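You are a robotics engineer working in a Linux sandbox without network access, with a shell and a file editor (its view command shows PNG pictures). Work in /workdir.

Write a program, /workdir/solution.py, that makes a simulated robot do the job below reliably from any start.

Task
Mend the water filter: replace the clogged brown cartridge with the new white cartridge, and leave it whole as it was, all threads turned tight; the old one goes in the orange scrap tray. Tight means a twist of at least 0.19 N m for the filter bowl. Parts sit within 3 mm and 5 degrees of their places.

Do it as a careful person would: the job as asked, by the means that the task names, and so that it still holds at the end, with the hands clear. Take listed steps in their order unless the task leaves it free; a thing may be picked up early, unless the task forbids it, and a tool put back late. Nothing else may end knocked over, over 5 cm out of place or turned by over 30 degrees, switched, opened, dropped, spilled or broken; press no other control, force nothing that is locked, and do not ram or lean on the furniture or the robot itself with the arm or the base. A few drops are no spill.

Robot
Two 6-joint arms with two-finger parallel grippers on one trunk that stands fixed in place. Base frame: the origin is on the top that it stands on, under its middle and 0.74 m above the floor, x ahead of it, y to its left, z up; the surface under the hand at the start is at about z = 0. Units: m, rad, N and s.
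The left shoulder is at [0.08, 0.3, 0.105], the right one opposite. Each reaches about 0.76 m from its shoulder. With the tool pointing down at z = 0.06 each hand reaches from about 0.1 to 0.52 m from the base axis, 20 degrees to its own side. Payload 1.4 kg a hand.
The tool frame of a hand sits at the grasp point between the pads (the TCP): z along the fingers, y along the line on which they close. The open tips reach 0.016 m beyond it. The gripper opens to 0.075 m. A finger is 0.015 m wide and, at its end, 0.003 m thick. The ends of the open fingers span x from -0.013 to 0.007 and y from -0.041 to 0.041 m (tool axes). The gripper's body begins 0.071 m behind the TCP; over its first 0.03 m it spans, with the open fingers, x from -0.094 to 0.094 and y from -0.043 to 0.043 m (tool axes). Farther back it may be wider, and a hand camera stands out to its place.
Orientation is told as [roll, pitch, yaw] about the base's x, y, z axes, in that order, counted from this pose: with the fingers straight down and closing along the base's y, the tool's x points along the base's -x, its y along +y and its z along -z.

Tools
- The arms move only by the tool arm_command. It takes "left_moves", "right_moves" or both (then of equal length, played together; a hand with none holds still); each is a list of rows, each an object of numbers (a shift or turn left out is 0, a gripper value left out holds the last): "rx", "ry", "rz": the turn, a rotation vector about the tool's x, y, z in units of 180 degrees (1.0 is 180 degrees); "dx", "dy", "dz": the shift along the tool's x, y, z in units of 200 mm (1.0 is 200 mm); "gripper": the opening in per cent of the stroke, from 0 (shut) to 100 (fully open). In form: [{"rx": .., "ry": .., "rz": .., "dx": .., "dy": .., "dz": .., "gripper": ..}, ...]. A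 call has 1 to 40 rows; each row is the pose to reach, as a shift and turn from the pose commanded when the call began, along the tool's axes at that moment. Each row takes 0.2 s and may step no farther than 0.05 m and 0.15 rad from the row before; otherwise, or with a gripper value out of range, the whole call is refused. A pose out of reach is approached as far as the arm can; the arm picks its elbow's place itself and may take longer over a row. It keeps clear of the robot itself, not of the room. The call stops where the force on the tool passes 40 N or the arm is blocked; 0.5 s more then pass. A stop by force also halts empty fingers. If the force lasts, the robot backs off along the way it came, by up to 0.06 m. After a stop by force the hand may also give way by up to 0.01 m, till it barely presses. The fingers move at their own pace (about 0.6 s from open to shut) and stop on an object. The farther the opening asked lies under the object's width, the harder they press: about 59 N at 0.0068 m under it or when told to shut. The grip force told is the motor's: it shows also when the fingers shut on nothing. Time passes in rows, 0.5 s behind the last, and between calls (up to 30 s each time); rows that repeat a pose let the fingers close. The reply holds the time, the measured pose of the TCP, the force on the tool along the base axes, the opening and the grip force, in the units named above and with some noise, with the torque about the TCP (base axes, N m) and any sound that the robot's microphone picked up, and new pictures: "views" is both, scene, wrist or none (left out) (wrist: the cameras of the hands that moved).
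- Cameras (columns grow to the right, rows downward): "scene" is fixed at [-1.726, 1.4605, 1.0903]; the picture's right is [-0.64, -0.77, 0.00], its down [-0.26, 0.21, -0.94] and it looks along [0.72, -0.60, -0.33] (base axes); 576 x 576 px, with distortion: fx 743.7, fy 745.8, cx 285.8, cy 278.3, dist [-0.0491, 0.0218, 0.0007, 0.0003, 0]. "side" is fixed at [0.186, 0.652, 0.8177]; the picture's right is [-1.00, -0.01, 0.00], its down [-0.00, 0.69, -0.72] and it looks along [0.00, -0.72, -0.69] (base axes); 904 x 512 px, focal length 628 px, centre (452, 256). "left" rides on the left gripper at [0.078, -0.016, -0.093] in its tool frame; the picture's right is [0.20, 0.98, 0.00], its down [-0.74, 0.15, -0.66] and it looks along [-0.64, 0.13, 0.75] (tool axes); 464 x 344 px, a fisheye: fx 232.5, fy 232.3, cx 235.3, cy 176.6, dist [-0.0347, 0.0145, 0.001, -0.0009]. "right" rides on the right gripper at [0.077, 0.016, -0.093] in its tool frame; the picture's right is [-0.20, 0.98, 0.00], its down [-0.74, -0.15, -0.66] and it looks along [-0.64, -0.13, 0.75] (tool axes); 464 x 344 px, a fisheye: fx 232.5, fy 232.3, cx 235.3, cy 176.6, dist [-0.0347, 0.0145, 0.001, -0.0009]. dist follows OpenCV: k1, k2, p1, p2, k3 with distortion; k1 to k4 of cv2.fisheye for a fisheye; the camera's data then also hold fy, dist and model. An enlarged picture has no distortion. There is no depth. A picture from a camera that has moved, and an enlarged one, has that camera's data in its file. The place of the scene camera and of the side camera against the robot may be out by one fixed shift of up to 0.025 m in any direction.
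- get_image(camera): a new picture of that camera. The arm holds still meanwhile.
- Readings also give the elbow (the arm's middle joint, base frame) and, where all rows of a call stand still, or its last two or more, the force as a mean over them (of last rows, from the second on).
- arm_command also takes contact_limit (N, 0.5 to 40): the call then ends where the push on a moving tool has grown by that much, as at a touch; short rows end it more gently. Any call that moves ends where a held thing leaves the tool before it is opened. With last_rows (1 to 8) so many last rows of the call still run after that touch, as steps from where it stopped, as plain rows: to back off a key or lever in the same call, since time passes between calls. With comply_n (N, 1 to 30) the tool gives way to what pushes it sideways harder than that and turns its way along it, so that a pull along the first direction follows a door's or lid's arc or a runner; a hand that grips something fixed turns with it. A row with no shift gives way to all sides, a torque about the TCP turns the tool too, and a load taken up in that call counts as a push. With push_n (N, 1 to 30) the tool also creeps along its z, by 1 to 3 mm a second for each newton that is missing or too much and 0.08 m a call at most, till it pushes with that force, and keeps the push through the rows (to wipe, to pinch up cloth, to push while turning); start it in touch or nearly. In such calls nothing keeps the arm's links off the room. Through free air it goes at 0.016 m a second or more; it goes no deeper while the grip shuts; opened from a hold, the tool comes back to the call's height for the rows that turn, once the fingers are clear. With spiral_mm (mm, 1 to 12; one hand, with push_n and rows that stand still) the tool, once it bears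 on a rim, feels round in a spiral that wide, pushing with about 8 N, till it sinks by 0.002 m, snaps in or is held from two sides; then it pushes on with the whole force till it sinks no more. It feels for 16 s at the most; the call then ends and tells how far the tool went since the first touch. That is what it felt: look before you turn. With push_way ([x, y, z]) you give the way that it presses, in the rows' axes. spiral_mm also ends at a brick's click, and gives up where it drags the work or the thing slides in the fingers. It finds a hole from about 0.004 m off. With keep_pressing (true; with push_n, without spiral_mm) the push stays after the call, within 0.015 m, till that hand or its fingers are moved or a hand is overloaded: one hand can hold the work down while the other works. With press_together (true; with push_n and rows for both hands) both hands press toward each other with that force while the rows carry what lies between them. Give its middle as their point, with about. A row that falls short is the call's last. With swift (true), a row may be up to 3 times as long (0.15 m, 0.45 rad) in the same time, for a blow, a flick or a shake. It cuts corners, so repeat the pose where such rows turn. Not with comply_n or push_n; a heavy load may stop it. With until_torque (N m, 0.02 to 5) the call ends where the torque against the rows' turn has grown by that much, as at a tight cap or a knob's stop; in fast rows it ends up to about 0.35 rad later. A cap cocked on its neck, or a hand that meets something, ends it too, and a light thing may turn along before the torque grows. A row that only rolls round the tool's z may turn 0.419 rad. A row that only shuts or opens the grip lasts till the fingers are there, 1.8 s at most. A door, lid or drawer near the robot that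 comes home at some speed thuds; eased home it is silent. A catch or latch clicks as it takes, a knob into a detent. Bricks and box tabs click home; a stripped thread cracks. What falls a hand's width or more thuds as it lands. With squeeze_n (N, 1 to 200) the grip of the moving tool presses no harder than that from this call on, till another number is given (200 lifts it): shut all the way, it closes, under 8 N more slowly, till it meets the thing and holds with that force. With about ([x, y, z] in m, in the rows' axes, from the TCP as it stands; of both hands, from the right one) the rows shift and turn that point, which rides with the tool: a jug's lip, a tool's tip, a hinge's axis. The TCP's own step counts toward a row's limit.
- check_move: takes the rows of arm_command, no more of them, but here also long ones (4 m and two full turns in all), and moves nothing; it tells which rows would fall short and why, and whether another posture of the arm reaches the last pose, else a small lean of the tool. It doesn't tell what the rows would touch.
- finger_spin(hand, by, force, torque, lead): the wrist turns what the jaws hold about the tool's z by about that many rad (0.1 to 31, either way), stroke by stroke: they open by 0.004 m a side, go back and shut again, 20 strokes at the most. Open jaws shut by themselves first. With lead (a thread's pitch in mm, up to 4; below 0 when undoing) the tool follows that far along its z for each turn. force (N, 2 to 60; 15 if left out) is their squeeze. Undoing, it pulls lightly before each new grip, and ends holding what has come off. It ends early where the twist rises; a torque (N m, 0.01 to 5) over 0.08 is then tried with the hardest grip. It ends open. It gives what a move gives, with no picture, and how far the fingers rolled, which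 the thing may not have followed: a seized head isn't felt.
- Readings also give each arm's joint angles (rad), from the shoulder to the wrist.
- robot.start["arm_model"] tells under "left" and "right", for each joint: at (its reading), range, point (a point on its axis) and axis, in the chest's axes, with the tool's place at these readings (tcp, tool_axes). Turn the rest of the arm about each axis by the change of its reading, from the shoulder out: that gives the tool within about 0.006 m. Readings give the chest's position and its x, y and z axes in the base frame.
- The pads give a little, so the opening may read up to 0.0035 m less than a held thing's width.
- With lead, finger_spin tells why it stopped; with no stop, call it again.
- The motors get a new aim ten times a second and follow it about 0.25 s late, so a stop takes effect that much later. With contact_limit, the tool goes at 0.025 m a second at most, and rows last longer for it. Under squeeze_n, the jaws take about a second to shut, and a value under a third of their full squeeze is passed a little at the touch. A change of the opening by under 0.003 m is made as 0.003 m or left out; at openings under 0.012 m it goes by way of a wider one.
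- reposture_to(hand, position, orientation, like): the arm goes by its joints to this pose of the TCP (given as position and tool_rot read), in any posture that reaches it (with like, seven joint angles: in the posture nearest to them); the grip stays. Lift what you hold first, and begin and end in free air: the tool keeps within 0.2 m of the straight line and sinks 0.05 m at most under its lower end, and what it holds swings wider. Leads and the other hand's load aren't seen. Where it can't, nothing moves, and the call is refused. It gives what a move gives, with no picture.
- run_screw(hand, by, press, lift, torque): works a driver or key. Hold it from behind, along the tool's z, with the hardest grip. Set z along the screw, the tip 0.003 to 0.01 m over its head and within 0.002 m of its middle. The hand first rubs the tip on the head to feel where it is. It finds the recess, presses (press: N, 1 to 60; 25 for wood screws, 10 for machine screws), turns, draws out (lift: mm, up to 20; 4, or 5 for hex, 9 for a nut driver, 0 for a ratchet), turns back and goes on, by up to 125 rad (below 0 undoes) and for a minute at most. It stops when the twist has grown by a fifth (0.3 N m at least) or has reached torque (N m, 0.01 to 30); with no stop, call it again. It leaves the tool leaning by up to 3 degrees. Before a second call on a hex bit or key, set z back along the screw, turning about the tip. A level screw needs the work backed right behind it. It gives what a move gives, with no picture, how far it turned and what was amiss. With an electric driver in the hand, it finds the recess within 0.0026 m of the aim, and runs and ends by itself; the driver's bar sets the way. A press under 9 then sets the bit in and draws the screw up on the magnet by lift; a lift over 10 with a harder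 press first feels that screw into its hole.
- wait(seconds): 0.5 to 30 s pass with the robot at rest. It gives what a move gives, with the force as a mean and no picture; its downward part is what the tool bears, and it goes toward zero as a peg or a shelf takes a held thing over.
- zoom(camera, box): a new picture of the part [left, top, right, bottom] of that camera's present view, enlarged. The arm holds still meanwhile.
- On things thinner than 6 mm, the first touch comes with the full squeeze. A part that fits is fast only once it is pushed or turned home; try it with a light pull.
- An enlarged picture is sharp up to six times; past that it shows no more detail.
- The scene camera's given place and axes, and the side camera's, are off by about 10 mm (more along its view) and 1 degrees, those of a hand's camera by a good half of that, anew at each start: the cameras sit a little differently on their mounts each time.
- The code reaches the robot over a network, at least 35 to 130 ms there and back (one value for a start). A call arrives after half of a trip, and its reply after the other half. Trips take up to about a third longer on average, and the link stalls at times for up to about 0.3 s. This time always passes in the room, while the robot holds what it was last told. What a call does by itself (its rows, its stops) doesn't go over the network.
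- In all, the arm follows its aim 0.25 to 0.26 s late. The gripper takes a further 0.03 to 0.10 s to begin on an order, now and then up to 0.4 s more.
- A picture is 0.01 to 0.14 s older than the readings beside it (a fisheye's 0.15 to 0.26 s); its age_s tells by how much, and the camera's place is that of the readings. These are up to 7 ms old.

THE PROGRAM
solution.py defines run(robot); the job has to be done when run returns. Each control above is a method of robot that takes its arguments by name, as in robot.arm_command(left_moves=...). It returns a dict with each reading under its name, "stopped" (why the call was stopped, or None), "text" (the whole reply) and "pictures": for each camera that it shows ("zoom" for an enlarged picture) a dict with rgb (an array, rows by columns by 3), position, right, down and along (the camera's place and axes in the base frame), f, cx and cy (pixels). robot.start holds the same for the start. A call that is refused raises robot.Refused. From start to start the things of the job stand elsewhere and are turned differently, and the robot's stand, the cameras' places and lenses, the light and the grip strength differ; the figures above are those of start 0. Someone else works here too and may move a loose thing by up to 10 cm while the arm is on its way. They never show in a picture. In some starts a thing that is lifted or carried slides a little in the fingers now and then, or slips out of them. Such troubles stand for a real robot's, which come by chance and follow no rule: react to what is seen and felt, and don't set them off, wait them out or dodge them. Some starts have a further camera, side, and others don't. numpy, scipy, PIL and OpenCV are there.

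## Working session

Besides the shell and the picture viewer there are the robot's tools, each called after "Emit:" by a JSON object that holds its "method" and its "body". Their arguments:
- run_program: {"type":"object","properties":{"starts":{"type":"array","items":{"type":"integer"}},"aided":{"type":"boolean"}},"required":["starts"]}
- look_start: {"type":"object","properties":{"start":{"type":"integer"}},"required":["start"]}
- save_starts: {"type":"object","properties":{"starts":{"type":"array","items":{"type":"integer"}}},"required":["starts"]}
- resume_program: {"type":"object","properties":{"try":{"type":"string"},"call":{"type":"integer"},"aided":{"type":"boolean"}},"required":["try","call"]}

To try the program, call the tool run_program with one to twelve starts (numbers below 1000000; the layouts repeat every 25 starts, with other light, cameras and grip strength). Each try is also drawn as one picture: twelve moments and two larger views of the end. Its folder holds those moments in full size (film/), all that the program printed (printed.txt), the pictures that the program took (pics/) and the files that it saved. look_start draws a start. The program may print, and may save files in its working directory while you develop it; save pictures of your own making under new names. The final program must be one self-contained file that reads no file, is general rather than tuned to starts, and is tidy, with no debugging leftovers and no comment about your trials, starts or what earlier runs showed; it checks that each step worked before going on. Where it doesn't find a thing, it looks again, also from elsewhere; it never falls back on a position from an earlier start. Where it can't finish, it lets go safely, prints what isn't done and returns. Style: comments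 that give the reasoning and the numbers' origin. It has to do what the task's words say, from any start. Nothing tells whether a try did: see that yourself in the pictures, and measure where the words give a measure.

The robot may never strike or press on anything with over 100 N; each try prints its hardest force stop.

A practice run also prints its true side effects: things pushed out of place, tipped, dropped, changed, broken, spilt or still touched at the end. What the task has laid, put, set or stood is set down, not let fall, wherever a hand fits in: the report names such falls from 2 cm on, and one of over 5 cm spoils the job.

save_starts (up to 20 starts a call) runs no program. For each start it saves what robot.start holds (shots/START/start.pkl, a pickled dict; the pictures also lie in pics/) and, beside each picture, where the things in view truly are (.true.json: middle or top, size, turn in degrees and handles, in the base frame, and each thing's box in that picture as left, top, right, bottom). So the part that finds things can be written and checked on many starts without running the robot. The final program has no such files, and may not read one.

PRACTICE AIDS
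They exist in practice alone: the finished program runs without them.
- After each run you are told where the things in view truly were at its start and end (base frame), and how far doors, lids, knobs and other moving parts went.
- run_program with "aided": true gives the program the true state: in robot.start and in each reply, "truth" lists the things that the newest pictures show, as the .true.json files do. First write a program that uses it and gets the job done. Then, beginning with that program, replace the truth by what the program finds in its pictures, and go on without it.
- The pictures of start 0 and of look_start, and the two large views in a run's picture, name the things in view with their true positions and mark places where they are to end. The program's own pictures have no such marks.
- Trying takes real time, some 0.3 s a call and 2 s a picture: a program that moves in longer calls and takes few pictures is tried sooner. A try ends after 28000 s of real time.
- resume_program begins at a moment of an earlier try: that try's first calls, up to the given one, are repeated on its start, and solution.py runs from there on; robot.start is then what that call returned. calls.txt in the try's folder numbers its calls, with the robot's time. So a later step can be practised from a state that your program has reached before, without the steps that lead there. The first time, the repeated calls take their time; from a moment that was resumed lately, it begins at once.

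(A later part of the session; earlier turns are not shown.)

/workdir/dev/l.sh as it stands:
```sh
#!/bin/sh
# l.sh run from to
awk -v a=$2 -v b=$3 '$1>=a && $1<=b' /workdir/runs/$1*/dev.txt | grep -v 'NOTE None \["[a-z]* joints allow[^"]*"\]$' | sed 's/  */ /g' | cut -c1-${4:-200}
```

```bash
cd /workdir && grep -n "set_aside left" runs/030_start28/dev.txt | tail -3; awk '/set_aside left/{c++} c>=2' runs/030_start28/dev.txt | cut -c1-200 | tail -75 | head -45; cat runs/030_start28/printed.txt; sh dev/l.sh 030_start28 385 392 250
```

```text
829: 658  811.0  > set_aside left
843: 666  820.5  > set_aside left
857: 674  826.6  > set_aside left
 658  811.0  > set_aside left
 660  815.8   . l n17  p [153.6 606.6 63.7] aim-p [-0.4 2.9 1.8] [0.9 0.4 0.6] F [0.4 0.  1. ] T [-30.0 -60.0 -50.0] gap 53.1
 661  815.8   fit 0.85 L0.22 at [154.3 608.8 42.7] moved [0.1 0.2 -0.2] lean [-2.3 0.0] <- measure_load
 661  815.8   fit 0.87 L0.22 at [154.4 609.0 42.5] moved [0.1 0.4 -0.4] lean [-2.3 -0.3] <- measure_load
 662  817.0   . l n3  p [153.5 607.2 52.9] aim-p [-0.7 3.6 1.4] [0.8 0.0 0.7] F [-1.1 -0.2  0.6] T [-40.0 10.0 -30.0] gap 53.1
 662  817.0   > lower left 0.0600
 663  817.8    . l n1  p [153.5 606.8 50.7] aim-p [-0.7 4.0 1.1] [0.9 0.0 0.7] F [0.2 0.3 5.1] T [0.0 30.0 -30.0] gap 53.1
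 664  818.5    . l n1  p [153.2 606.5 50.1] aim-p [-0.4 4.3 -0.8] [0.8 0.1 0.6] F [ 0.4  1.  12.8] T [100.0 140.0 -60.0] gap 53.2
 665  819.3    . l n1  p [153.2 605.5 49.1] aim-p [-0.4 5.3 -2.3] [0.7 -0.3 0.5] F [ 0.5  0.9 17.4] T [100.0 280.0 -60.0] gap 53.1
 665  819.3   < lower 0.0038
 666  820.5   . l n3  p [153.2 608.0 60.0] aim-p [-0.5 0.1 7.1] [0.3 -0.3 -0.5] F [ 0.1 -1.4 -2.3] T [-10.0 20.0 20.0] gap 53.1
 666  820.5   ! TROUBLE the place meant for the lower mesh isn't bare table
 666  820.5  > recover
 666  820.5  > recover
 666  820.5  > set_aside left
 668  822.1   . l n5  p [70.1 637.6 59.7] aim-p [-0.2 -0.4 6.0] [0.4 0.1 -0.1] F [0.8 2.4 0.4] T [20.0 -10.0 0.0] gap 53.1
 669  822.1   fit 0.80 L0.22 at [69.8 639.2 39.4] moved [0.0 -0.3 0.5] lean [-1.6 -1.4] <- measure_load
 669  822.1   fit 0.80 L0.22 at [69.8 639.5 39.1] moved [-0.0 -0.1 0.2] lean [-1.7 -2.1] <- measure_load
 670  823.2   . l n2  p [71.2 638.8 52.7] aim-p [-0.7 0.2 1.1] [0.2 -0.2 -0.4] F [-0.2  1.8  2.3] T [-40.0 40.0 50.0] gap 53.1
 670  823.2   > lower left 0.0600
 671  823.9    . l n1  p [70.5 638.1 52.5] aim-p [0.0 0.9 -1.2] [0.2 -0.2 -0.5] F [ 0.3  2.8 10. ] T [-70.0 220.0 40.0] gap 53.1
 672  824.7    . l n1  p [70.8 637.8 52.0] aim-p [-0.3 1.2 -3.2] [0.0 -0.2 -0.5] F [-0.5  2.1 15.6] T [0.0 260.0 10.0] gap 53.1
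 673  825.4    . l n1  p [70.2 637.8 51.1] aim-p [0.3 1.2 -4.8] [-0.1 -0.2 -0.5] F [ 1.2  1.5 19.9] T [-80.0 300.0 20.0] gap 53.1
 673  825.4   < lower 0.0016
 674  826.6   . l n3  p [69.5 636.4 60.6] aim-p [0.4 -0.0 6.1] [-0.0 -0.2 -0.4] F [-0.3  0.4 -3.5] T [10.0 30.0 50.0] gap 53.1
 674  826.6   ! TROUBLE the place meant for the lower mesh isn't bare table
 674  826.6  > recover
 674  826.6  > recover
 674  826.6  > set_aside left
 676  829.5   . l n11  p [237.4 667.3 60.0] aim-p [-0.5 -1.3 5.2] [0.0 0.4 -0.1] F [-2.2 -5.3 -1.4] T [-10.0 -60.0 0.0] gap 53.1
 677  829.5   fit 0.79 L0.22 at [238.5 669.2 39.9] moved [-0.0 -0.1 0.1] lean [-2.4 -0.5] <- measure_load
 677  829.5   fit 0.79 L0.22 at [238.5 669.2 39.9] moved [-0.0 -0.1 0.1] lean [-2.4 -0.5] <- measure_load
 678  830.6   . l n2  p [238.5 667.9 55.9] aim-p [-1.1 -0.2 0.2] [0.5 0.5 -0.5] F [ 0.2 -0.3  1.6] T [-40.0 10.0 20.0] gap 53.1
 678  830.6   > lower left 0.0600
 679  831.3    . l n1  p [238.5 667.4 52.9] aim-p [-1.1 0.3 0.7] [0.4 0.2 -0.3] F [-1.1 -0.6  0.1] T [-60.0 -60.0 -60.0] gap 53.1
 680  832.1    . l n1  p [238.2 668.1 50.8] aim-p [-0.8 -0.4 0.3] [0.3 0.3 -0.4] F [-1.  -0.2  1.1] T [-30.0 -20.0 30.0] gap 53.1
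 681  832.8    . l n1  p [238.5 668.1 50.4] aim-p [-1.1 -0.4 -1.8] [0.2 0.3 -0.3] F [2.1 3.4 8.2] T [20.0 130.0 10.0] gap 53.1
 681  832.8   < lower 0.0055
 682  834.1   . l n3  p [234.7 665.8 59.7] aim-p [0.8 -0.6 7.1] [0.2 -0.2 -0.4] F [-0.5 -1.1 -2.3] T [40.0 30.0 50.0] gap 53.1
 682  834.1   ! TROUBLE the place meant for the lower mesh isn't bare table
 682  834.1  > recover
 682  834.1  END real 1094 cpu 40
Trying again: the left hand was stopped: out of reach.
Planning anew: the white cartridge was lost from sight.
Trying again: the white cartridge is nowhere to be seen.
Trying again: the white cartridge is nowhere to be seen.
Not done, since the white cartridge is nowhere to be seen: the filter lacks the white cartridge, lower mesh, resin cartridge, upper mesh, carbon cartridge, strainer, bowl.
The left hand isn't clear yet: the place meant for the lower mesh isn't bare table.
The left hand isn't clear yet: the place meant for the lower mesh isn't bare table.
The left hand isn't clear yet: the place meant for the lower mesh isn't bare table.
 386 479.6 . l n29 p [32.4 98.0 74.0] aim-p [-0.7 -1.0 -0.3] [-0.5 0.2 -0.6] F [ 0.7 -1.5 1.1] T [60.0 -10.0 50.0] gap 75.0 Y-81/73
 387 479.6 LOOK l tray(219 -97 14 t0) whit(21 90 16 t0) resi(467 -196 16 t0) mesh(467 -197 34 t0) carb(467 -196 51 t0) brow(166 230 58 t0) top (468 -196 69 t0) bowl(481 4 73 t0 y-81) mesh(166 230 76 t0)
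 387 479.6 fit 0.86 L0.28 at [8.4 70.9 11.0] moved [-14.8 -0.3 11.0] lean [1.5 4.2] <- find
 387 479.6 > close_in left white cartridge 0.0574
 388 480.6 NOTE None ["left hand out of reach, approached as far as the arm can: row 2 (row 2: the arm would meet the robot's body; short by 0.004 m and 0.017 rad)"]
 388 480.6 . l n3 p [24.2 97.4 82.4] aim-p [0.0 0.0 0.0] [0.0 0.0 0.0] F [ 0.8 -5.7 8.5] T [1300.0 -150.0 -240.0] gap 75.0 Y-81/73
 388 480.6 ! TROUBLE the left hand was stopped: out of reach
 388 480.6 ! TROUBLE the left hand was stopped: out of reach
 388 480.6 > recover
 388 480.6 STEP ['bas+bro+low', 'whi', 'bow', 'res+upp+car+str'] [None, None]
 388 480.6 > take white cartridge whi left h0.012/t36 -1.4727
 389 481.5 . l n1 g100 200 p [24.0 97.4 82.4] aim-p [0.2 0.0 0.0] [0.0 0.1 0.1] F [ 2. -5.6 9.8] T [1510.0 -150.0 -320.0] gap 75.0 Y-81/73
 391 484.6 . l n11 p [2.7 124.0 71.6] aim-p [4.8 -1.8 1.4] [-0.2 -1.1 -0.7] F [-0.1 -1.4 0.5] T [-40.0 30.0 -40.0] gap 75.0 Y-81/73
 392 484.6 LOOK l tray(219 -97 14 t0) whit(21 90 16 t0) resi(467 -196 16 t0) mesh(467 -197 34 t0) carb(467 -196 51 t0) brow(166 230 58 t0) top (468 -196 69 t0) bowl(481 4 73 t0 y-81) mesh(166 230 76 t0)
 392 484.6 fit 0.83 L0.27 at [4.4 74.1 12.1] moved [-7.3 -5.8 12.1] lean [2.0 4.2] <- find
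 392 484.6 > close_in left white cartridge 0.0643
```

```bash
cd /workdir && grep -n "TROUBLE\|> \|< " runs/030_start35/dev.txt | grep -v "lifts\|recover" | cut -c1-150 | head -60; sh dev/l.sh 030_start35 42 100 210 | head -80
```

```text
1:   0    0.0  > survey
20:  41   87.1  > unscrew
25:  45  102.6   ! TROUBLE the filter stands 0.028 m from where it was seen
28:  45  102.6  > unscrew
34:  51  116.3   > close_in right filter   0.0600
283: 239  429.7   ! TROUBLE the bowl doesn't come off its thread
285: 239  429.7   > withdraw right
290: 242  433.5  > unscrew
295: 246  440.6   > close_in right filter   0.0600
602: 466  780.9   ! TROUBLE the bowl doesn't come off its thread
604: 466  780.9   > withdraw right
609: 469  785.1  > unscrew
615: 475  796.6   > close_in left filter   0.0600
651: 499  822.6   > withdraw left
657: 502  826.7  > take filter bow right h0.070/t37 1.1612
663: 508  839.9   > close_in right filter   0.0997
696: 530  857.3   > parting  filter  
701: 530  857.3   < parting bowl
702: 530  857.3   > centre right filter  0.0705  0.0020
723: 538  862.9   > centre right filter  0.0980  0.0020
734: 542  866.0   > centre right filter  0.1255  0.0020
740: 544  867.9   > centre right filter  0.1530  0.0020
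749: 547  871.3  > set_aside right
755: 551  880.4   > lower right 0.0600
774: 569  895.2   < lower 0.0413
775: 569  895.2   > withdraw right
783: 573  900.0  > take filter res+upp+car+str right h0.016/t30 1.1559
788: 577  906.7   > close_in right filter   0.1080
806: 589  918.9   > parting  filter  
816: 589  918.9   < parting resin cartridge
820: 590  920.8  > set_aside right
826: 594  929.7   > lower right 0.0600
843: 610  943.0   < lower 0.0369
844: 610  943.0   > withdraw right
852: 614  948.1  > take filter bro+low left h0.033/t10 -0.9953
858: 620  957.7   > close_in left filter   0.0416
882: 636  970.9   > parting  filter  
888: 636  970.9   < parting brown cartridge
892: 637  972.6  > pull_apart left
907: 644  983.4   > close_in right brown cartridge   0.0750
943: 664 1001.5  > scrap right 0.0880
960: 673 1015.7   > lower right 0.0300
966: 678 1020.1   < lower 0.0104
967: 678 1020.1   > withdraw right 0.0660
973: 681 1024.2  > stack left white cartridge -1.3859
980: 686 1036.8   > centre left white cartridge  0.0700  0.0030
986: 688 1038.0   > centre left white cartridge  0.0370  0.0010
1008: 697 1046.4   > press left 
1032: 716 1061.7   > withdraw left
1040: 720 1065.6  > take white cartridge whi+low left h0.033/t10 -1.3642
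1045: 724 1067.8   > close_in left white cartridge   0.0416
1066: 738 1079.1   > parting  white cartridge  
1071: 738 1079.1   < parting white cartridge
1075: 739 1080.6  > stack left filter -1.0261
1081: 742 1083.7   > centre left filter  0.0870  0.0030
1087: 744 1085.1   > centre left filter  0.0540  0.0010
1109: 752 1092.2   > withdraw left
1117: 756 1096.1  > take resin cartridge res+upp+car+str right h0.016/t30 -1.0189
1123: 762 1105.6   > close_in right resin cartridge   0.1080
1144: 776 1118.3   > parting  resin cartridge  
 42 97.1 . l n1 g100 200 p [321.0 449.4 331.6] aim-p [-1.2 0.6 -1.6] [0.1 0.4 0.0] F [ 1.1 -0.3 -0.1] T [10.0 -100.0 0.0] gap 74.9 Y-90/107
 44 102.6 . l n23 p [144.6 151.5 233.1] aim-p [-3.2 0.7 -1.6] [-0.1 1.0 0.1] F [1.4 0.8 1.2] T [0.0 -40.0 10.0] gap 74.9 Y-90/107
 45 102.6 LOOK l tray(203 -193 14 t0) whit(133 -60 16 t0) brow(165 130 58 t0) mesh(165 130 76 t0) resi(165 130 93 t0) bowl(165 130 107 t0 y-90) mesh(165 130 111 t0) carb(165 130 128 t0) top (165 130 146 t0)
 45 102.6 fit 0.43 L0.59 at [169.2 134.5 -4.4] moved [30.8 22.1 -4.4] lean [-1.6 -1.2] <- find
 45 102.6 ! TROUBLE the filter stands 0.028 m from where it was seen
 45 102.6 > recover
 45 102.6 STEP ['bas+bro+low+res+upp+car+str+bow', 'whi'] [None, None]
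 45 102.6 > unscrew
 47 108.1 . l n21 p [318.1 447.8 327.5] aim-p [1.7 2.2 2.5] [0.1 -0.6 0.7] F [-1.7 -1.3 -3.7] T [-30.0 10.0 -40.0] gap 74.9 Y-90/107
 48 108.9 . r n1 g100 200 p [321.4 -450.0 332.2] aim-p [-1.6 0.0 -2.2] [-0.4 0.9 0.0] F [-0.2 0.3 0.3] T [30.0 -40.0 30.0] gap 74.9 Y-90/107
 50 116.3 . r n32 p [126.7 108.9 233.0] aim-p [0.9 -1.1 -1.5] [-0.5 -0.4 -0.8] F [ 0.2 -5.3 -3.6] T [40.0 10.0 50.0] gap 74.9 Y-90/107
 51 116.3 LOOK r tray(203 -193 14 t0) whit(133 -60 16 t0) brow(165 130 58 t0) mesh(165 130 76 t0) resi(165 130 93 t0) bowl(165 130 107 t0 y-90) mesh(165 130 111 t0) carb(165 130 128 t0) top (165 130 146 t0)
 51 116.3 fit 0.62 L0.72 at [158.7 113.1 -8.9] moved [-2.8 -15.6 -8.9] lean [4.6 1.6] <- find
 51 116.3 > close_in right filter 0.0600
 52 117.9 . r n4 p [143.8 98.9 224.0] aim-p [-1.0 -3.3 -2.2] [-0.9 0.5 0.7] F [ 0. -1.7 -1.2] T [90.0 -40.0 -70.0] gap 74.9 Y-90/107
 53 117.9 LOOK r tray(203 -193 14 t0) whit(133 -60 16 t0) brow(165 130 58 t0) mesh(165 130 76 t0) resi(165 130 93 t0) bowl(165 130 107 t0 y-90) mesh(165 130 111 t0) carb(165 130 128 t0) top (165 130 146 t0)
 53 117.9 fit 0.61 L0.79 at [157.6 115.1 -7.8] moved [-1.1 1.9 1.1] lean [4.8 1.3] <- follow
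 54 119.9 . r n5 p [160.7 112.4 190.0] aim-p [-0.4 -0.4 2.2] [0.5 0.0 0.5] F [0.5 6.4 2.8] T [-10.0 -40.0 -20.0] gap 74.9 Y-90/107
 55 119.9 LOOK r tray(203 -193 14 t0) whit(133 -60 16 t0) brow(165 130 58 t0) mesh(165 130 76 t0) resi(165 130 93 t0) bowl(165 130 107 t0 y-90) mesh(165 130 111 t0) carb(165 130 128 t0) top (165 130 146 t0)
 55 119.9 fit 0.55 L0.79 at [159.7 117.7 -3.5] moved [2.1 2.6 4.3] lean [4.6 0.9] <- follow
 56 121.1 . r n2 p [161.0 112.6 197.4] aim-p [3.0 -3.3 0.9] [-0.3 -0.5 0.1] F [ 0. -1.3 -2.3] T [60.0 60.0 40.0] gap 74.9 Y-90/107
 57 121.1 LOOK r tray(203 -193 14 t0) whit(133 -60 16 t0) brow(165 130 58 t0) mesh(165 130 76 t0) resi(165 130 93 t0) bowl(165 130 107 t0 y-90) mesh(165 130 111 t0) carb(165 130 128 t0) top (165 130 146 t0)
 57 121.1 fit 0.59 L0.75 at [159.6 116.1 -4.2] moved [-0.1 -1.6 -0.6] lean [4.4 1.1] <- follow
 58 122.8 . r n4 p [172.1 116.7 176.7] aim-p [-0.1 1.3 0.7] [0.3 -0.2 0.4] F [0.2 5.1 2. ] T [-70.0 10.0 -40.0] gap 74.9 Y-90/107
 59 122.8 LOOK r tray(203 -193 14 t0) whit(133 -60 16 t0) brow(165 130 58 t0) mesh(165 130 76 t0) resi(165 130 93 t0) bowl(165 130 107 t0 y-90) mesh(165 130 111 t0) carb(165 130 128 t0) top (165 130 146 t0)
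 59 122.8 fit 0.59 L0.74 at [160.7 120.5 -2.3] moved [1.1 4.4 1.9] lean [4.4 0.5] <- follow
 60 124.0 . r n2 p [170.4 120.6 181.7] aim-p [-1.5 -0.0 -1.6] [-0.2 0.4 0.5] F [-0.2 0.6 -0.1] T [60.0 -40.0 -70.0] gap 74.9 Y-90/107
 61 124.0 LOOK r tray(203 -193 14 t0) whit(133 -60 16 t0) brow(165 130 58 t0) mesh(165 130 76 t0) resi(165 130 93 t0) bowl(165 130 107 t0 y-90) mesh(165 130 111 t0) carb(165 130 128 t0) top (165 130 146 t0)
 61 124.0 fit 0.59 L0.71 at [158.6 118.1 -3.0] moved [-2.1 -2.4 -0.8] lean [4.4 0.9] <- follow
 62 125.2 . r n2 p [167.1 119.2 179.9] aim-p [0.7 -2.5 -2.8] [-0.7 0.1 -0.5] F [1.1 1.8 1.1] T [10.0 60.0 30.0] gap 74.9 Y-90/107
 63 125.2 LOOK r tray(203 -193 14 t0) whit(133 -60 16 t0) brow(165 130 58 t0) mesh(165 130 76 t0) resi(165 130 93 t0) bowl(165 130 107 t0 y-90) mesh(165 130 111 t0) carb(165 130 128 t0) top (165 130 146 t0)
 63 125.2 fit 0.60 L0.74 at [158.4 117.8 -3.3] moved [-0.2 -0.2 -0.2] lean [4.3 1.0] <- follow
 64 128.1 . r n1 g0 30 p [167.7 118.2 179.2] aim-p [0.1 -1.5 -2.1] [-0.5 -0.0 -0.3] F [0.5 6.1 5.2] T [-450.0 20.0 10.0] gap 33.9 Y-90/107
 65 131.7 . r n14 p [171.8 118.2 183.1] aim-p [4.6 -1.5 -6.1] [-1.0 -0.8 0.1] F [-5.1 -6.3 2.4] T [480.0 -370.0 -90.0] gap 34.3 Y-1/107
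 66 132.5 . r n1 p [170.7 117.9 184.7] aim-p [1.1 0.3 -1.6] [-0.2 -0.1 -0.7] F [1.3 3. 2.9] T [310.0 -290.0 -40.0] gap 34.3 Y0/107
 67 133.6 . r n1 g72 200 p [168.5 116.5 185.4] aim-p [3.3 1.7 -2.3] [0.1 -0.8 -0.6] F [1. 2.9 3.4] T [-30.0 -30.0 30.0] gap 54.2 Y0/107
 68 137.4 . r n16 p [167.0 118.9 180.5] aim-p [0.9 -2.2 -2.9] [-0.5 -0.1 -0.9] F [0.6 1.2 2. ] T [70.0 60.0 30.0] gap 54.2 Y-17/107
 69 137.4 LOOK r tray(203 -193 14 t0) whit(133 -60 16 t0) brow(165 130 58 t0) mesh(165 130 76 t0) resi(165 130 93 t0) bowl(165 130 107 t0 y-17) mesh(165 130 111 t0) carb(165 130 128 t0) top (165 130 146 t0)
 69 137.4 fit 0.60 L0.72 at [158.2 117.3 -4.4] moved [-0.1 -0.6 -1.1] lean [4.4 1.0] <- follow
 70 139.4 . r n1 g0 30 p [166.8 118.4 180.2] aim-p [1.1 -1.7 -2.6] [-0.4 -0.2 -0.5] F [1.6 1.7 1.5] T [-20.0 160.0 80.0] gap 33.5 Y-17/107
 71 142.9 . r n14 p [171.9 117.8 183.8] aim-p [4.0 -1.8 -6.3] [-0.8 -0.6 1.1] F [-5.3 -5.1 3. ] T [-30.0 -250.0 -50.0] gap 33.5 Y72/108
 72 143.7 . r n1 p [169.6 118.4 185.2] aim-p [2.3 -0.6 -1.4] [-0.2 -0.0 -0.7] F [-3.1 -5.8 -5.3] T [370.0 -10.0 70.0] gap 33.5 Y72/108
 73 144.8 . r n1 g72 200 p [169.1 116.7 185.7] aim-p [2.8 1.1 -1.9] [-0.1 -0.7 -0.4] F [0.6 0.2 1. ] T [-40.0 50.0 10.0] gap 53.8 Y73/108
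 74 148.4 . r n15 p [166.7 118.9 180.9] aim-p [1.2 -2.2 -2.8] [-0.7 -0.2 -1.0] F [1.2 0.3 1.1] T [70.0 50.0 60.0] gap 53.8 Y58/108
 75 148.4 LOOK r tray(203 -193 14 t0) whit(133 -60 16 t0) brow(165 130 58 t0) mesh(165 130 76 t0) resi(165 130 93 t0) bowl(165 130 108 t0 y58) mesh(165 130 111 t0) carb(165 130 128 t0) top (165 130 146 t0)
 75 148.4 fit 0.62 L0.72 at [157.9 117.4 -4.2] moved [-0.4 0.1 0.2] lean [4.4 0.9] <- follow
 76 150.2 . r n1 g0 30 p [167.4 118.3 180.9] aim-p [0.5 -1.6 -2.8] [-0.6 -0.2 -0.3] F [ 0.8 -1.3 0.6] T [270.0 -10.0 80.0] gap 33.9 Y57/108
 77 153.7 . r n14 p [172.0 118.0 184.5] aim-p [3.6 -1.6 -6.5] [-0.8 -0.8 1.2] F [-4.3 -3.6 5.2] T [-190.0 -300.0 -90.0] gap 33.9 Y146/108
 78 154.5 . r n1 p [171.0 117.9 186.1] aim-p [1.0 0.1 -1.6] [-0.4 -0.3 -0.8] F [1.8 3.4 5.9] T [-110.0 -100.0 50.0] gap 33.9 Y147/108
 79 155.5 . r n1 g72 200 p [171.1 117.8 185.9] aim-p [0.9 0.2 -1.4] [-0.2 -0.2 -0.4] F [0.4 0.5 0.6] T [10.0 20.0 50.0] gap 54.2 Y147/108
 80 159.1 . r n15 p [166.9 118.7 180.9] aim-p [1.0 -2.0 -2.3] [-0.4 -0.2 -0.9] F [ 0. -4.7 -2.9] T [40.0 20.0 20.0] gap 54.2 Y130/108
 81 159.1 LOOK r tray(203 -193 14 t0) whit(133 -60 16 t0) brow(165 130 58 t0) mesh(165 130 76 t0) resi(165 130 93 t0) bowl(165 130 108 t0 y130) mesh(165 130 111 t0) carb(165 130 128 t0) top (165 130 146 t0)
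 81 159.1 fit 0.58 L0.71 at [158.2 115.9 -5.0] moved [0.3 -1.5 -0.8] lean [4.4 1.1] <- follow
 82 160.9 . r n1 g0 30 p [167.2 118.5 180.1] aim-p [0.7 -1.8 -1.5] [-0.3 -0.1 -0.4] F [ 0.4 -5.3 0.1] T [230.0 20.0 100.0] gap 33.9 Y130/108
 83 164.3 . r n14 p [172.0 117.8 184.2] aim-p [3.1 -2.7 -5.6] [-1.0 -0.3 0.7] F [-6.2 -4.1 2.6] T [30.0 -410.0 -90.0] gap 33.9 Y-140/109
 84 165.2 . r n1 p [170.8 118.0 185.3] aim-p [1.2 -0.2 -1.1] [-0.4 -0.2 -0.7] F [-0.3 3.4 4.6] T [110.0 -310.0 -50.0] gap 33.9 Y-140/109
 85 166.2 . r n1 g72 200 p [167.8 116.6 186.2] aim-p [4.2 1.2 -2.0] [-0.1 -1.0 -0.7] F [-2.8 -3.4 -1.5] T [20.0 0.0 90.0] gap 53.8 Y-139/109
 86 170.0 . r n16 p [167.4 119.2 182.0] aim-p [0.6 -2.5 -2.9] [-0.7 -0.4 -0.9] F [ 0. -0.1 2.3] T [40.0 0.0 60.0] gap 53.8 Y-156/109
 87 170.0 LOOK r tray(203 -193 14 t0) whit(133 -60 16 t0) brow(165 130 58 t0) mesh(165 130 76 t0) resi(165 130 93 t0) bowl(165 130 109 t0 y-156) mesh(165 130 111 t0) carb(165 130 128 t0) top (165 130 146 t0)
 87 170.0 fit 0.61 L0.71 at [158.6 117.2 -4.5] moved [0.5 1.3 0.5] lean [4.4 0.9] <- follow
 88 171.8 . r n1 g0 30 p [167.1 118.4 180.9] aim-p [0.9 -1.7 -1.8] [-0.3 -0.3 0.1] F [-0.2 -6.5 0. ] T [450.0 -60.0 90.0] gap 33.9 Y-156/109
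 89 175.2 . r n14 p [172.1 118.0 184.8] aim-p [4.1 -2.4 -5.8] [-0.6 -0.4 0.4] F [-6.7 -4.6 2.4] T [0.0 -610.0 -90.0] gap 33.9 Y-67/109
 90 176.0 . r n1 p [170.4 118.0 185.7] aim-p [1.7 0.0 -0.9] [-0.3 -0.1 -0.6] F [-1.4 -4.1 -3.4] T [240.0 -230.0 -30.0] gap 33.9 Y-66/109
 91 177.0 . r n1 g72 200 p [168.4 116.9 186.6] aim-p [3.7 1.1 -1.8] [-0.1 -0.7 -0.6] F [-3.3 -4.2 -1.3] T [-30.0 50.0 30.0] gap 53.8 Y-66/109
 92 180.9 . r n16 p [167.6 119.2 183.5] aim-p [0.4 -2.5 -3.9] [-0.9 -0.4 -0.8] F [ 0.9 -1. 1.2] T [70.0 50.0 60.0] gap 53.8 Y-81/109
 93 180.9 LOOK r tray(203 -193 14 t0) whit(133 -60 16 t0) brow(165 130 58 t0) mesh(165 130 76 t0) resi(165 130 93 t0) bowl(165 130 109 t0 y-81) mesh(165 130 111 t0) carb(165 130 128 t0) top (165 130 146 t0)
 93 180.9 fit 0.58 L0.71 at [158.5 118.5 -4.6] moved [-0.2 1.3 -0.1] lean [4.3 0.8] <- follow
 94 182.9 . r n1 g0 30 p [166.8 118.3 181.6] aim-p [1.2 -1.6 -2.0] [-0.3 -0.3 -0.4] F [0.9 4.8 5.8] T [-280.0 170.0 20.0] gap 33.9 Y-81/109
 95 186.3 . r n14 p [172.3 117.8 185.2] aim-p [4.4 -0.9 -5.8] [-0.6 -0.8 0.9] F [-6.3 -4.4 2.1] T [70.0 -330.0 -80.0] gap 33.9 Y8/109
 96 187.1 . r n1 p [171.1 117.7 186.4] aim-p [1.2 0.1 -1.2] [-0.3 -0.3 -0.8] F [-1.3 -2.9 -0.2] T [300.0 -310.0 0.0] gap 33.9 Y9/109
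 97 188.2 . r n1 g72 200 p [167.2 115.8 187.4] aim-p [5.1 2.0 -2.2] [0.2 -1.2 -0.4] F [1.7 2.7 4.9] T [10.0 -10.0 -10.0] gap 53.8 Y9/109
 98 191.8 . r n15 p [167.5 120.2 183.2] aim-p [0.6 -3.5 -3.1] [-0.4 -0.2 -0.9] F [1.2 0.9 1.7] T [30.0 20.0 40.0] gap 53.8 Y-4/109
 99 191.8 LOOK r tray(203 -193 14 t0) whit(133 -60 16 t0) brow(165 130 58 t0) mesh(165 130 76 t0) resi(165 130 93 t0) bowl(165 130 109 t0 y-4) mesh(165 130 111 t0) carb(165 130 128 t0) top (165 130 146 t0)
 99 191.8 fit 0.60 L0.70 at [158.1 116.9 -4.8] moved [-0.3 -1.5 -0.2] lean [4.2 0.9] <- follow
 100 193.8 . r n1 g0 30 p [168.2 118.9 182.5] aim-p [-0.1 -2.2 -2.4] [-0.3 -0.1 -0.4] F [-0.5 -5.6 0.8] T [360.0 -130.0 60.0] gap 33.9 Y-4/109
```

```bash
cd /workdir && sh dev/l.sh 030_start35 124 175 200 | grep -v "LOOK\|fit " | head -70; sh dev/l.sh 030_start35 770 780 200
```

```text
 124 236.9 . r n1 g0 30 p [166.6 118.3 183.5] aim-p [1.6 -1.6 -1.5] [-0.3 -0.3 -0.4] F [ 1.5 -4.2 -0.7] T [200.0 80.0 80.0] gap 33.9 Y-68/111
 125 240.3 . r n14 p [172.0 117.7 187.4] aim-p [3.7 -0.9 -5.4] [-0.3 -0.6 0.9] F [-4.4 -3.8 2. ] T [-150.0 -380.0 -80.0] gap 33.9 Y20/112
 125 240.3 > lifts right 
 126 241.4 . r n2 p [171.9 117.9 188.7] aim-p [4.3 -1.0 0.3] [-0.3 -0.5 -0.8] F [-7.4 -6.2 -8.9] T [420.0 -420.0 -90.0] gap 33.9 Y22/112
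 127 242.4 . r n2 p [171.5 117.8 187.9] aim-p [4.2 -1.0 -5.9] [-1.0 -0.7 -0.6] F [0.6 2.8 9.8] T [-240.0 -70.0 80.0] gap 33.9 Y22/112
 127 242.4 < lifts False
 128 243.2 . r n1 p [170.9 118.1 188.7] aim-p [0.6 -0.3 -0.8] [-0.1 -0.2 -0.2] F [-3.3 -5. -5.4] T [100.0 -80.0 10.0] gap 33.5 Y22/112
 129 244.2 . r n1 g72 200 p [170.5 118.0 190.3] aim-p [1.0 -0.2 -2.4] [-0.3 -0.2 -0.1] F [0. 0.1 0.6] T [20.0 0.0 10.0] gap 53.8 Y22/112
 130 248.1 . r n16 p [167.2 119.0 184.7] aim-p [1.0 -2.3 -2.2] [-0.5 -0.2 -1.0] F [1. 2.3 0.9] T [20.0 10.0 30.0] gap 53.8 Y8/111
 132 249.9 . r n1 g0 30 p [168.0 118.6 184.4] aim-p [0.2 -1.9 -1.9] [-0.4 -0.2 -0.5] F [ 0.2 -5.6 -0.4] T [270.0 -70.0 80.0] gap 33.9 Y8/111
 133 253.3 . r n14 p [172.0 117.8 188.4] aim-p [4.2 -1.2 -6.0] [-0.7 -0.7 0.9] F [-5.5 -2.7 1.9] T [-40.0 -350.0 -110.0] gap 33.9 Y97/112
 133 253.3 > lifts right 
 134 254.3 . r n2 p [172.0 118.1 189.9] aim-p [4.7 -1.4 -0.5] [-0.5 -0.6 -1.0] F [ -8.2 -5.7 -11. ] T [620.0 -510.0 -100.0] gap 33.9 Y99/112
 135 255.5 . r n2 p [171.5 118.1 188.7] aim-p [4.7 -1.5 -6.3] [-1.0 -1.0 -0.6] F [ 1.1 1.8 10.3] T [-170.0 -20.0 50.0] gap 33.9 Y99/112
 135 255.5 < lifts False
 136 256.4 . r n1 p [170.7 118.3 189.8] aim-p [0.8 -0.2 -1.1] [-0.1 -0.2 -0.1] F [-3.7 -4. -5.7] T [160.0 -20.0 20.0] gap 33.9 Y99/112
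 137 257.4 . r n1 g72 200 p [170.9 118.4 190.1] aim-p [0.6 -0.3 -1.4] [-0.2 -0.1 -0.1] F [-2.2 -2.9 -2. ] T [70.0 10.0 10.0] gap 53.8 Y99/112
 138 261.4 . r n16 p [167.6 119.0 186.2] aim-p [0.7 -2.2 -3.2] [-0.6 -0.0 -0.7] F [0.4 0.5 2.1] T [10.0 50.0 80.0] gap 53.8 Y86/112
 140 263.4 . r n1 g0 30 p [168.0 118.5 185.8] aim-p [0.3 -1.7 -2.8] [-0.5 -0.1 -0.5] F [ 0.2 -5.7 -0.7] T [330.0 -160.0 50.0] gap 33.9 Y86/112
 141 266.9 . r n14 p [171.9 118.3 189.5] aim-p [3.9 -3.2 -6.5] [-0.9 -0.7 0.9] F [-4.6 -3.2 2.1] T [-80.0 -350.0 -70.0] gap 33.9 Y174/112
 141 266.9 > lifts right 
 142 267.9 . r n2 p [172.3 118.1 190.9] aim-p [4.0 -2.9 -0.9] [-0.8 -0.7 -0.9] F [-7.4 -4. -8.7] T [430.0 -390.0 -70.0] gap 33.9 Y176/112
 143 268.9 . r n2 p [171.7 118.0 189.9] aim-p [4.1 -2.9 -6.9] [-1.4 -0.8 -0.7] F [1.1 2.6 9.4] T [-280.0 -60.0 70.0] gap 33.9 Y176/112
 143 268.9 < lifts False
 144 269.8 . r n1 p [171.3 118.5 191.0] aim-p [0.4 -0.5 -1.1] [-0.1 -0.2 -0.1] F [-5.2 -5.8 -7.1] T [370.0 -260.0 -80.0] gap 33.9 Y176/112
 145 270.8 . r n1 g72 200 p [171.7 118.6 191.4] aim-p [0.0 -0.6 -1.5] [-0.1 -0.2 -0.1] F [-2.7 -3. -2.6] T [-10.0 -30.0 -30.0] gap 53.8 Y176/112
 146 274.6 . r n16 p [167.1 118.6 186.3] aim-p [1.2 -1.8 -3.2] [-0.4 -0.3 -0.8] F [1.3 1.3 1.3] T [30.0 10.0 60.0] gap 53.8 Y161/112
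 148 276.4 . r n1 g0 30 p [167.6 118.7 185.9] aim-p [0.7 -1.9 -2.8] [-0.6 0.0 -0.4] F [-0.5 -5.9 0.6] T [280.0 -70.0 130.0] gap 33.5 Y161/112
 149 279.9 . r n14 p [171.3 118.3 190.0] aim-p [3.8 -1.8 -6.9] [-1.0 -0.9 0.7] F [-4.4 -4. 2.9] T [-110.0 -140.0 -100.0] gap 33.9 Y-110/113
 149 279.9 > lifts right 
 150 280.9 . r n2 p [171.3 118.5 191.3] aim-p [4.3 -1.8 -1.2] [-0.8 -0.7 -1.0] F [-6.4 -6.2 -7.9] T [630.0 -410.0 -100.0] gap 33.9 Y-108/113
 151 281.9 . r n2 p [171.2 118.1 190.4] aim-p [3.9 -1.6 -7.3] [-1.2 -0.9 -0.8] F [ 0.2 2. 10.6] T [-110.0 -50.0 90.0] gap 33.9 Y-108/113
 151 281.9 < lifts False
 152 282.7 . r n1 p [170.6 118.6 191.2] aim-p [0.6 -0.5 -0.8] [-0.2 -0.2 -0.1] F [-5.2 -6.6 -7.5] T [440.0 -70.0 -100.0] gap 33.9 Y-108/113
 153 283.8 . r n1 g72 200 p [171.6 119.2 193.0] aim-p [-0.4 -1.1 -2.6] [-0.4 -0.0 -0.2] F [-2.8 -4.4 -2.5] T [40.0 10.0 0.0] gap 53.8 Y-108/113
 154 287.6 . r n16 p [167.1 118.7 187.0] aim-p [1.2 -1.9 -3.9] [-0.5 -0.2 -0.8] F [ 0.4 -0.5 0.9] T [30.0 60.0 90.0] gap 53.8 Y-124/113
 156 289.4 . r n1 g0 30 p [167.6 118.3 186.4] aim-p [0.7 -1.5 -3.3] [-0.5 -0.2 -0.5] F [0.8 2.3 4.3] T [-50.0 80.0 90.0] gap 33.9 Y-124/113
 157 292.9 . r n14 p [173.8 118.2 190.2] aim-p [2.2 -1.8 -7.2] [-0.7 -1.0 2.0] F [-4.1 -3.5 4.9] T [-230.0 -100.0 -80.0] gap 33.9 Y-37/113
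 157 292.9 > lifts right 
 158 293.9 . r n2 p [173.6 118.7 192.3] aim-p [2.9 -2.1 -2.3] [-0.7 -1.0 0.3] F [-3.9 -4.6 -5.1] T [80.0 140.0 -60.0] gap 33.9 Y-35/114
 159 294.9 . r n2 p [173.2 118.0 190.5] aim-p [2.8 -1.6 -7.5] [-1.0 -0.9 0.2] F [ 0. 2.5 11.5] T [-270.0 -130.0 -40.0] gap 33.9 Y-35/113
 159 294.9 < lifts False
 160 295.8 . r n1 p [172.7 118.3 192.4] aim-p [0.5 -0.3 -1.9] [-0.2 -0.1 0.0] F [-2.9 -4.7 -4.6] T [80.0 30.0 10.0] gap 33.9 Y-35/114
 161 296.8 . r n1 g72 200 p [173.2 118.4 192.8] aim-p [0.0 -0.4 -2.3] [-0.3 -0.1 0.0] F [-2.1 -4.1 -3.4] T [0.0 20.0 0.0] gap 53.8 Y-35/113
 162 300.6 . r n16 p [167.7 119.3 186.9] aim-p [0.6 -2.5 -3.8] [-0.5 -0.2 -1.0] F [ 0.8 -0.3 1.3] T [60.0 50.0 40.0] gap 53.8 Y-51/113
 164 302.6 . r n1 g0 30 p [168.1 118.2 185.7] aim-p [0.2 -1.4 -2.6] [-0.4 -0.2 -0.3] F [-0.2 4.8 6.7] T [-340.0 -10.0 -20.0] gap 33.9 Y-51/113
 165 306.0 . r n14 p [172.0 117.8 189.8] aim-p [3.7 -0.9 -6.8] [0.1 -1.7 3.2] F [-6.3 -3.2 3.1] T [-60.0 -450.0 -670.0] gap 33.9 Y-47/113
 165 306.0 > lifts right 
 166 307.1 . r n2 p [171.7 118.1 191.2] aim-p [4.6 -1.1 -1.2] [0.4 -1.5 1.5] F [-8.7 -4. -7.7] T [220.0 -560.0 -620.0] gap 33.9 Y-47/113
 167 308.3 . r n2 p [171.4 117.7 190.2] aim-p [4.3 -0.8 -7.2] [-0.7 -1.4 0.5] F [-0.1 0.5 7.2] T [-120.0 30.0 0.0] gap 33.5 Y-45/113
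 167 308.3 < lifts False
 168 309.1 . r n1 p [170.4 118.0 192.5] aim-p [1.0 -0.3 -2.3] [-0.1 -0.1 -0.2] F [-2.2 -5.5 -4.3] T [40.0 10.0 -20.0] gap 33.5 Y-45/114
 169 310.1 . r n1 g72 200 p [171.0 118.0 192.6] aim-p [0.4 -0.3 -2.4] [-0.1 -0.1 -0.1] F [-2.6 -4.2 -3.1] T [30.0 20.0 -10.0] gap 53.4 Y-45/113
 170 314.0 . r n16 p [167.2 118.9 186.2] aim-p [1.1 -2.1 -3.1] [-0.4 -0.2 -0.7] F [1.2 1.3 0.8] T [50.0 30.0 40.0] gap 53.4 Y-68/113
 172 315.8 . r n1 g0 30 p [168.0 118.3 185.3] aim-p [0.3 -1.5 -2.2] [-0.4 -0.2 -0.3] F [-0.2 -5.6 0.2] T [400.0 -90.0 70.0] gap 33.5 Y-68/113
 173 319.8 . r n14 p [167.8 127.2 190.9] aim-p [8.0 -10.7 -7.9] [-2.5 -2.6 1.2] F [-5.2 3.7 1. ] T [-20.0 -10.0 -540.0] gap 32.8 Y-62/113
 173 319.8 > lifts right 
 174 320.8 . r n2 p [170.8 121.2 193.0] aim-p [5.5 -4.6 -3.0] [-1.0 -1.8 0.3] F [-4.1 -2.1 -3.3] T [110.0 180.0 -30.0] gap 32.8 Y-63/114
 175 321.8 . r n2 p [169.8 120.8 191.8] aim-p [6.0 -4.3 -8.8] [-1.6 -1.9 -0.2] F [ 0. 3.8 10.5] T [-300.0 -70.0 -60.0] gap 32.4 Y-62/114
 175 321.8 < lifts False
 770 1112.7 LOOK r tray(203 -193 14 t0) resi(232 -460 16 t0) brow(203 -192 20 t180) mesh(232 -460 34 t0) carb(233 -459 51 t0) whit(165 130 58 t0) top (233 -459 69 t0) bowl(406 -286 73 t0 y-178) mesh(1
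 770 1112.7 fit 0.70 L0.50 at [238.1 -455.7 -5.0] moved [-0.5 -0.9 0.8] lean [0.8 -2.6] <- follow
 771 1113.9 . r n2 p [235.7 -454.1 19.7] aim-p [0.3 1.8 0.5] [0.2 0.3 0.3] F [-2.1 1. -1.9] T [-30.0 -70.0 20.0] gap 74.9 Y-178/73
 772 1113.9 LOOK r tray(203 -193 14 t0) resi(232 -460 16 t0) brow(203 -192 20 t180) mesh(232 -460 34 t0) carb(233 -459 51 t0) whit(165 130 58 t0) top (233 -459 69 t0) bowl(406 -286 73 t0 y-178) mesh(1
 772 1113.9 fit 0.75 L0.49 at [237.7 -454.8 -5.3] moved [-0.4 0.9 -0.3] lean [0.9 -2.7] <- follow
 773 1115.7 . r n1 g0 30 p [235.8 -454.0 19.8] aim-p [0.2 1.7 0.4] [0.2 0.1 0.3] F [-1.6 0.1 0.6] T [10.0 -70.0 -20.0] gap 53.0 Y-178/73
 774 1115.7 LOOK r tray(203 -193 14 t0) resi(232 -460 16 t0) brow(203 -192 20 t180) mesh(232 -460 34 t0) carb(232 -459 51 t0) whit(165 130 58 t0) top (232 -459 69 t0) bowl(406 -286 73 t0 y-178) mesh(1
 774 1115.7 fit 0.78 L0.34 at [237.2 -454.6 -4.9] moved [-0.5 0.2 0.3] lean [0.9 -2.6] <- follow
 775 1118.3 . r n9 p [234.2 -453.8 48.3] aim-p [2.1 0.6 1.9] [-0.0 -0.4 0.6] F [ 0. 0.8 -3.9] T [-10.0 10.0 -30.0] gap 53.4 Y-178/73
 776 1118.3 LOOK r tray(203 -193 14 t0) brow(203 -192 20 t180) resi(229 -458 29 t1) mesh(230 -458 47 t1) whit(165 130 58 t0) carb(230 -459 64 t1) bowl(406 -286 73 t0 y-178) mesh(164 130 76 t1) top (23
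 776 1118.3 > parting resin cartridge 
 776 1118.3 fit 0.37 L0.33 at [235.2 -452.9 22.8] moved [-0.2 1.6 -0.9] lean [1.1 -3.1] <- evidence
 776 1118.3 fit 0.35 L0.22 at [236.4 -456.8 49.1] moved [0.4 -1.0 0.5] lean [1.5 -3.2] <- evidence
 776 1118.3 fit 0.40 L0.15 at [236.5 -457.1 58.9] moved [0.3 -0.8 0.3] lean [1.4 -3.2] <- evidence
 776 1118.3 fit 0.42 L0.16 at [236.8 -457.8 82.2] moved [-0.1 -0.1 -1.3] lean [1.8 -3.3] <- evidence
 776 1118.3 fit 0.42 L0.42 at [236.5 -453.4 -2.1] moved [-0.8 1.2 2.8] lean [1.0 -3.0] <- evidence
 776 1118.3 fit 0.42 L0.16 at [236.8 -457.8 82.2] moved [-0.1 -0.1 -1.3] lean [1.8 -3.3] <- evidence
 776 1118.3 fit 0.36 L0.40 at [237.2 -456.0 -5.0] moved [-0.1 -1.4 -0.1] lean [0.9 -2.8] <- evidence
 776 1118.3 < parting None
 777 1120.8 . r n8 p [245.1 -464.7 29.4] aim-p [-8.6 11.7 -10.1] [2.8 2.4 0.3] F [-3.8 4.7 21.1] T [-30.0 -70.0 0.0] gap 53.4 Y-178/73
 777 1120.8 ! TROUBLE the resin cartridge didn't come up
 777 1120.8 > recover
 777 1120.8 > withdraw right
 778 1121.7 . r n1 p [248.0 -468.6 32.4] aim-p [-2.9 3.9 -3.0] [0.9 0.6 0.1] F [-4.2 2.6 11.8] T [80.0 30.0 -20.0] gap 53.4 Y-178/73
 779 1123.1 . r n1 g100 200 p [246.2 -468.2 30.5] aim-p [-1.1 3.5 -1.1] [0.5 0.4 0.3] F [0.6 1.1 1.2] T [-60.0 -20.0 -20.0] gap 74.5 Y-178/73
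 780 1126.1 . r n12 p [208.9 -410.9 116.1] aim-p [-1.8 0.4 0.8] [0.1 0.2 -0.7] F [-2. -1.1 -2.3] T [-10.0 -50.0 40.0] gap 74.5 Y-178/73
 780 1126.1 STEP ['bas+whi+low', 'bow', 'res+upp+car+str'] [None, None]
 780 1126.1 > take resin cartridge res+upp+car+str right h0.016/t30 -0.0874
```

```bash
cd /workdir && grep -n "held thing\|left the tool" runs/02[6-9]*/dev.txt runs/030*/dev.txt | cut -c1-250; sh dev/l.sh 030_start37 388 412 260 | head -50
```

```text
runs/029_start33/dev.txt:438: 314  425.6   NOTE stopped in row 2 (right hand): the held thing left the tool; the commanded pose is now the measured one ['heard: thud', 'stopped in row 2 (right hand): the held thing left the tool; the commanded pose i
runs/030_start37/dev.txt:580: 395  516.1   NOTE stopped in row 3 (left hand): the held thing left the tool; the commanded pose is now the measured one ['stopped in row 3 (left hand): the held thing left the tool; the commanded pose is now the measure
runs/030_start37/dev.txt:582: 395  516.1   ! TROUBLE the left hand was stopped: stopped in row 3 (left hand): the held thing left the tool; the commanded pose is now the measured one
 388 508.8 fit 0.80 L0.33 at [98.2 -17.0 4.7] moved [1.5 0.7 0.3] lean [1.8 0.0] <- follow
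 389 509.9 . l n2 p [105.0 -15.8 46.8] aim-p [0.7 1.6 0.9] [0.2 -0.7 -0.3] F [-1.5 0.4 -1.2] T [-10.0 20.0 -20.0] gap 75.0
 390 509.9 fit 0.80 L0.33 at [98.7 -17.0 5.1] moved [0.5 -0.0 0.3] lean [1.7 0.1] <- follow
 391 511.7 . l n1 g0 30 p [105.5 -16.0 47.8] aim-p [0.2 1.8 -0.1] [0.2 -0.7 -0.1] F [0.8 0.1 1.3] T [-10.0 0.0 -10.0] gap 53.3
 392 511.7 fit 0.79 L0.28 at [99.1 -17.7 5.0] moved [0.3 -0.7 -0.1] lean [1.7 0.2] <- follow
 393 514.2 . l n9 p [108.1 -15.8 76.6] aim-p [-0.1 1.8 2.4] [-0.3 -0.7 -0.3] F [-0.7 -0.4 -3.1] T [-20.0 80.0 30.0] gap 53.3
 394 514.2 > parting white cartridge 
 394 514.2 fit 0.91 L0.27 at [103.9 -16.3 34.3] moved [2.2 0.7 0.8] lean [1.3 -0.1] <- evidence
 394 514.2 fit 0.90 L0.18 at [102.8 -16.9 58.8] moved [0.4 0.2 0.3] lean [1.7 -0.0] <- evidence
 394 514.2 fit 0.39 L0.36 at [97.4 -18.8 5.7] moved [-1.7 -1.1 0.7] lean [2.0 0.2] <- evidence
 394 514.2 fit 0.91 L0.27 at [103.9 -16.3 34.3] moved [2.2 0.7 0.8] lean [1.3 -0.1] <- evidence
 394 514.2 < parting white cartridge
 395 516.1 NOTE stopped in row 3 (left hand): the held thing left the tool; the commanded pose is now the measured one ['stopped in row 3 (left hand): the held thing left the tool; the commanded pose is now the measured one']
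 395 516.1 . l n3 p [109.1 -14.9 94.2] aim-p [0.0 0.0 0.0] [0.0 0.0 0.0] F [-1.3 0.7 -1.7] T [-20.0 60.0 20.0] gap 34.6
 395 516.1 ! TROUBLE the left hand was stopped: stopped in row 3 (left hand): the held thing left the tool; the commanded pose is now the measured one
 395 516.1 > recover
 395 516.1 STEP ['bas', 'bow', 'res+upp+car+str', 'whi+low'] [None, None]
 395 516.1 > take white cartridge whi+low right h0.033/t25 2.9902
 397 523.1 . l n31 p [317.0 448.7 327.1] aim-p [2.8 1.3 2.9] [0.2 -0.8 0.8] F [ 0.1 0. -0.5] T [-10.0 70.0 -60.0] gap 0.0
 398 524.0 . r n1 g100 200 p [320.3 -451.3 332.9] aim-p [-0.5 1.3 -2.9] [0.5 0.2 0.3] F [0. 0.6 0.1] T [0.0 -10.0 10.0] gap 75.0
 400 531.1 . r n32 p [129.4 -21.3 84.0] aim-p [-4.5 1.1 -0.3] [0.4 0.8 0.8] F [-0.1 -0.1 1.6] T [-10.0 -50.0 -20.0] gap 75.0
 401 531.1 fit 0.83 L0.37 at [99.1 -30.2 3.2] moved [-4.1 -13.4 3.2] lean [1.5 1.4] <- find
 401 531.1 > close_in right white cartridge 0.0452
 402 532.4 . r n3 p [125.6 -33.2 84.5] aim-p [-4.8 -0.0 2.3] [0.4 0.7 0.6] F [ 0.7 2.3 -0.8] T [-40.0 -60.0 10.0] gap 75.0
 403 532.4 fit 0.84 L0.37 at [99.0 -31.7 3.7] moved [-0.1 -1.5 0.6] lean [1.8 1.5] <- follow
 404 534.0 . r n4 p [113.7 -32.4 64.9] aim-p [-3.7 2.5 0.1] [0.5 0.3 -0.5] F [1.6 1.6 0.5] T [-30.0 -40.0 30.0] gap 75.0
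 405 534.0 fit 0.83 L0.36 at [99.2 -28.8 3.1] moved [0.3 2.9 -0.6] lean [1.7 1.6] <- follow
 406 535.1 . r n2 p [113.4 -28.6 63.9] aim-p [-2.1 2.8 -0.5] [0.3 0.0 -0.4] F [-1.1 -3.5 -1.2] T [-30.0 10.0 40.0] gap 75.0
 407 535.1 fit 0.83 L0.36 at [99.5 -28.9 3.2] moved [0.3 -0.1 0.1] lean [1.7 1.5] <- follow
 408 536.6 . r n4 p [104.9 -29.1 45.8] aim-p [-3.1 2.6 -1.1] [0.3 0.2 -0.4] F [-0.1 -1.3 1.9] T [-40.0 0.0 60.0] gap 75.0
 409 536.6 fit 0.81 L0.36 at [99.9 -28.2 2.9] moved [0.4 0.6 -0.3] lean [1.7 1.3] <- follow
 410 538.4 . r n1 g0 30 p [104.6 -28.7 45.3] aim-p [-2.8 2.2 -0.6] [0.3 0.2 -0.2] F [-1.7 -3.5 0.4] T [20.0 -60.0 20.0] gap 53.4
 411 538.4 fit 0.73 L0.29 at [100.7 -28.8 3.1] moved [0.8 -0.6 0.2] lean [1.5 1.5] <- follow
 412 541.1 . r n10 p [106.9 -29.4 74.9] aim-p [-3.3 0.7 1.9] [0.1 0.1 0.1] F [-0.2 0.6 -2. ] T [0.0 -40.0 30.0] gap 53.4
```

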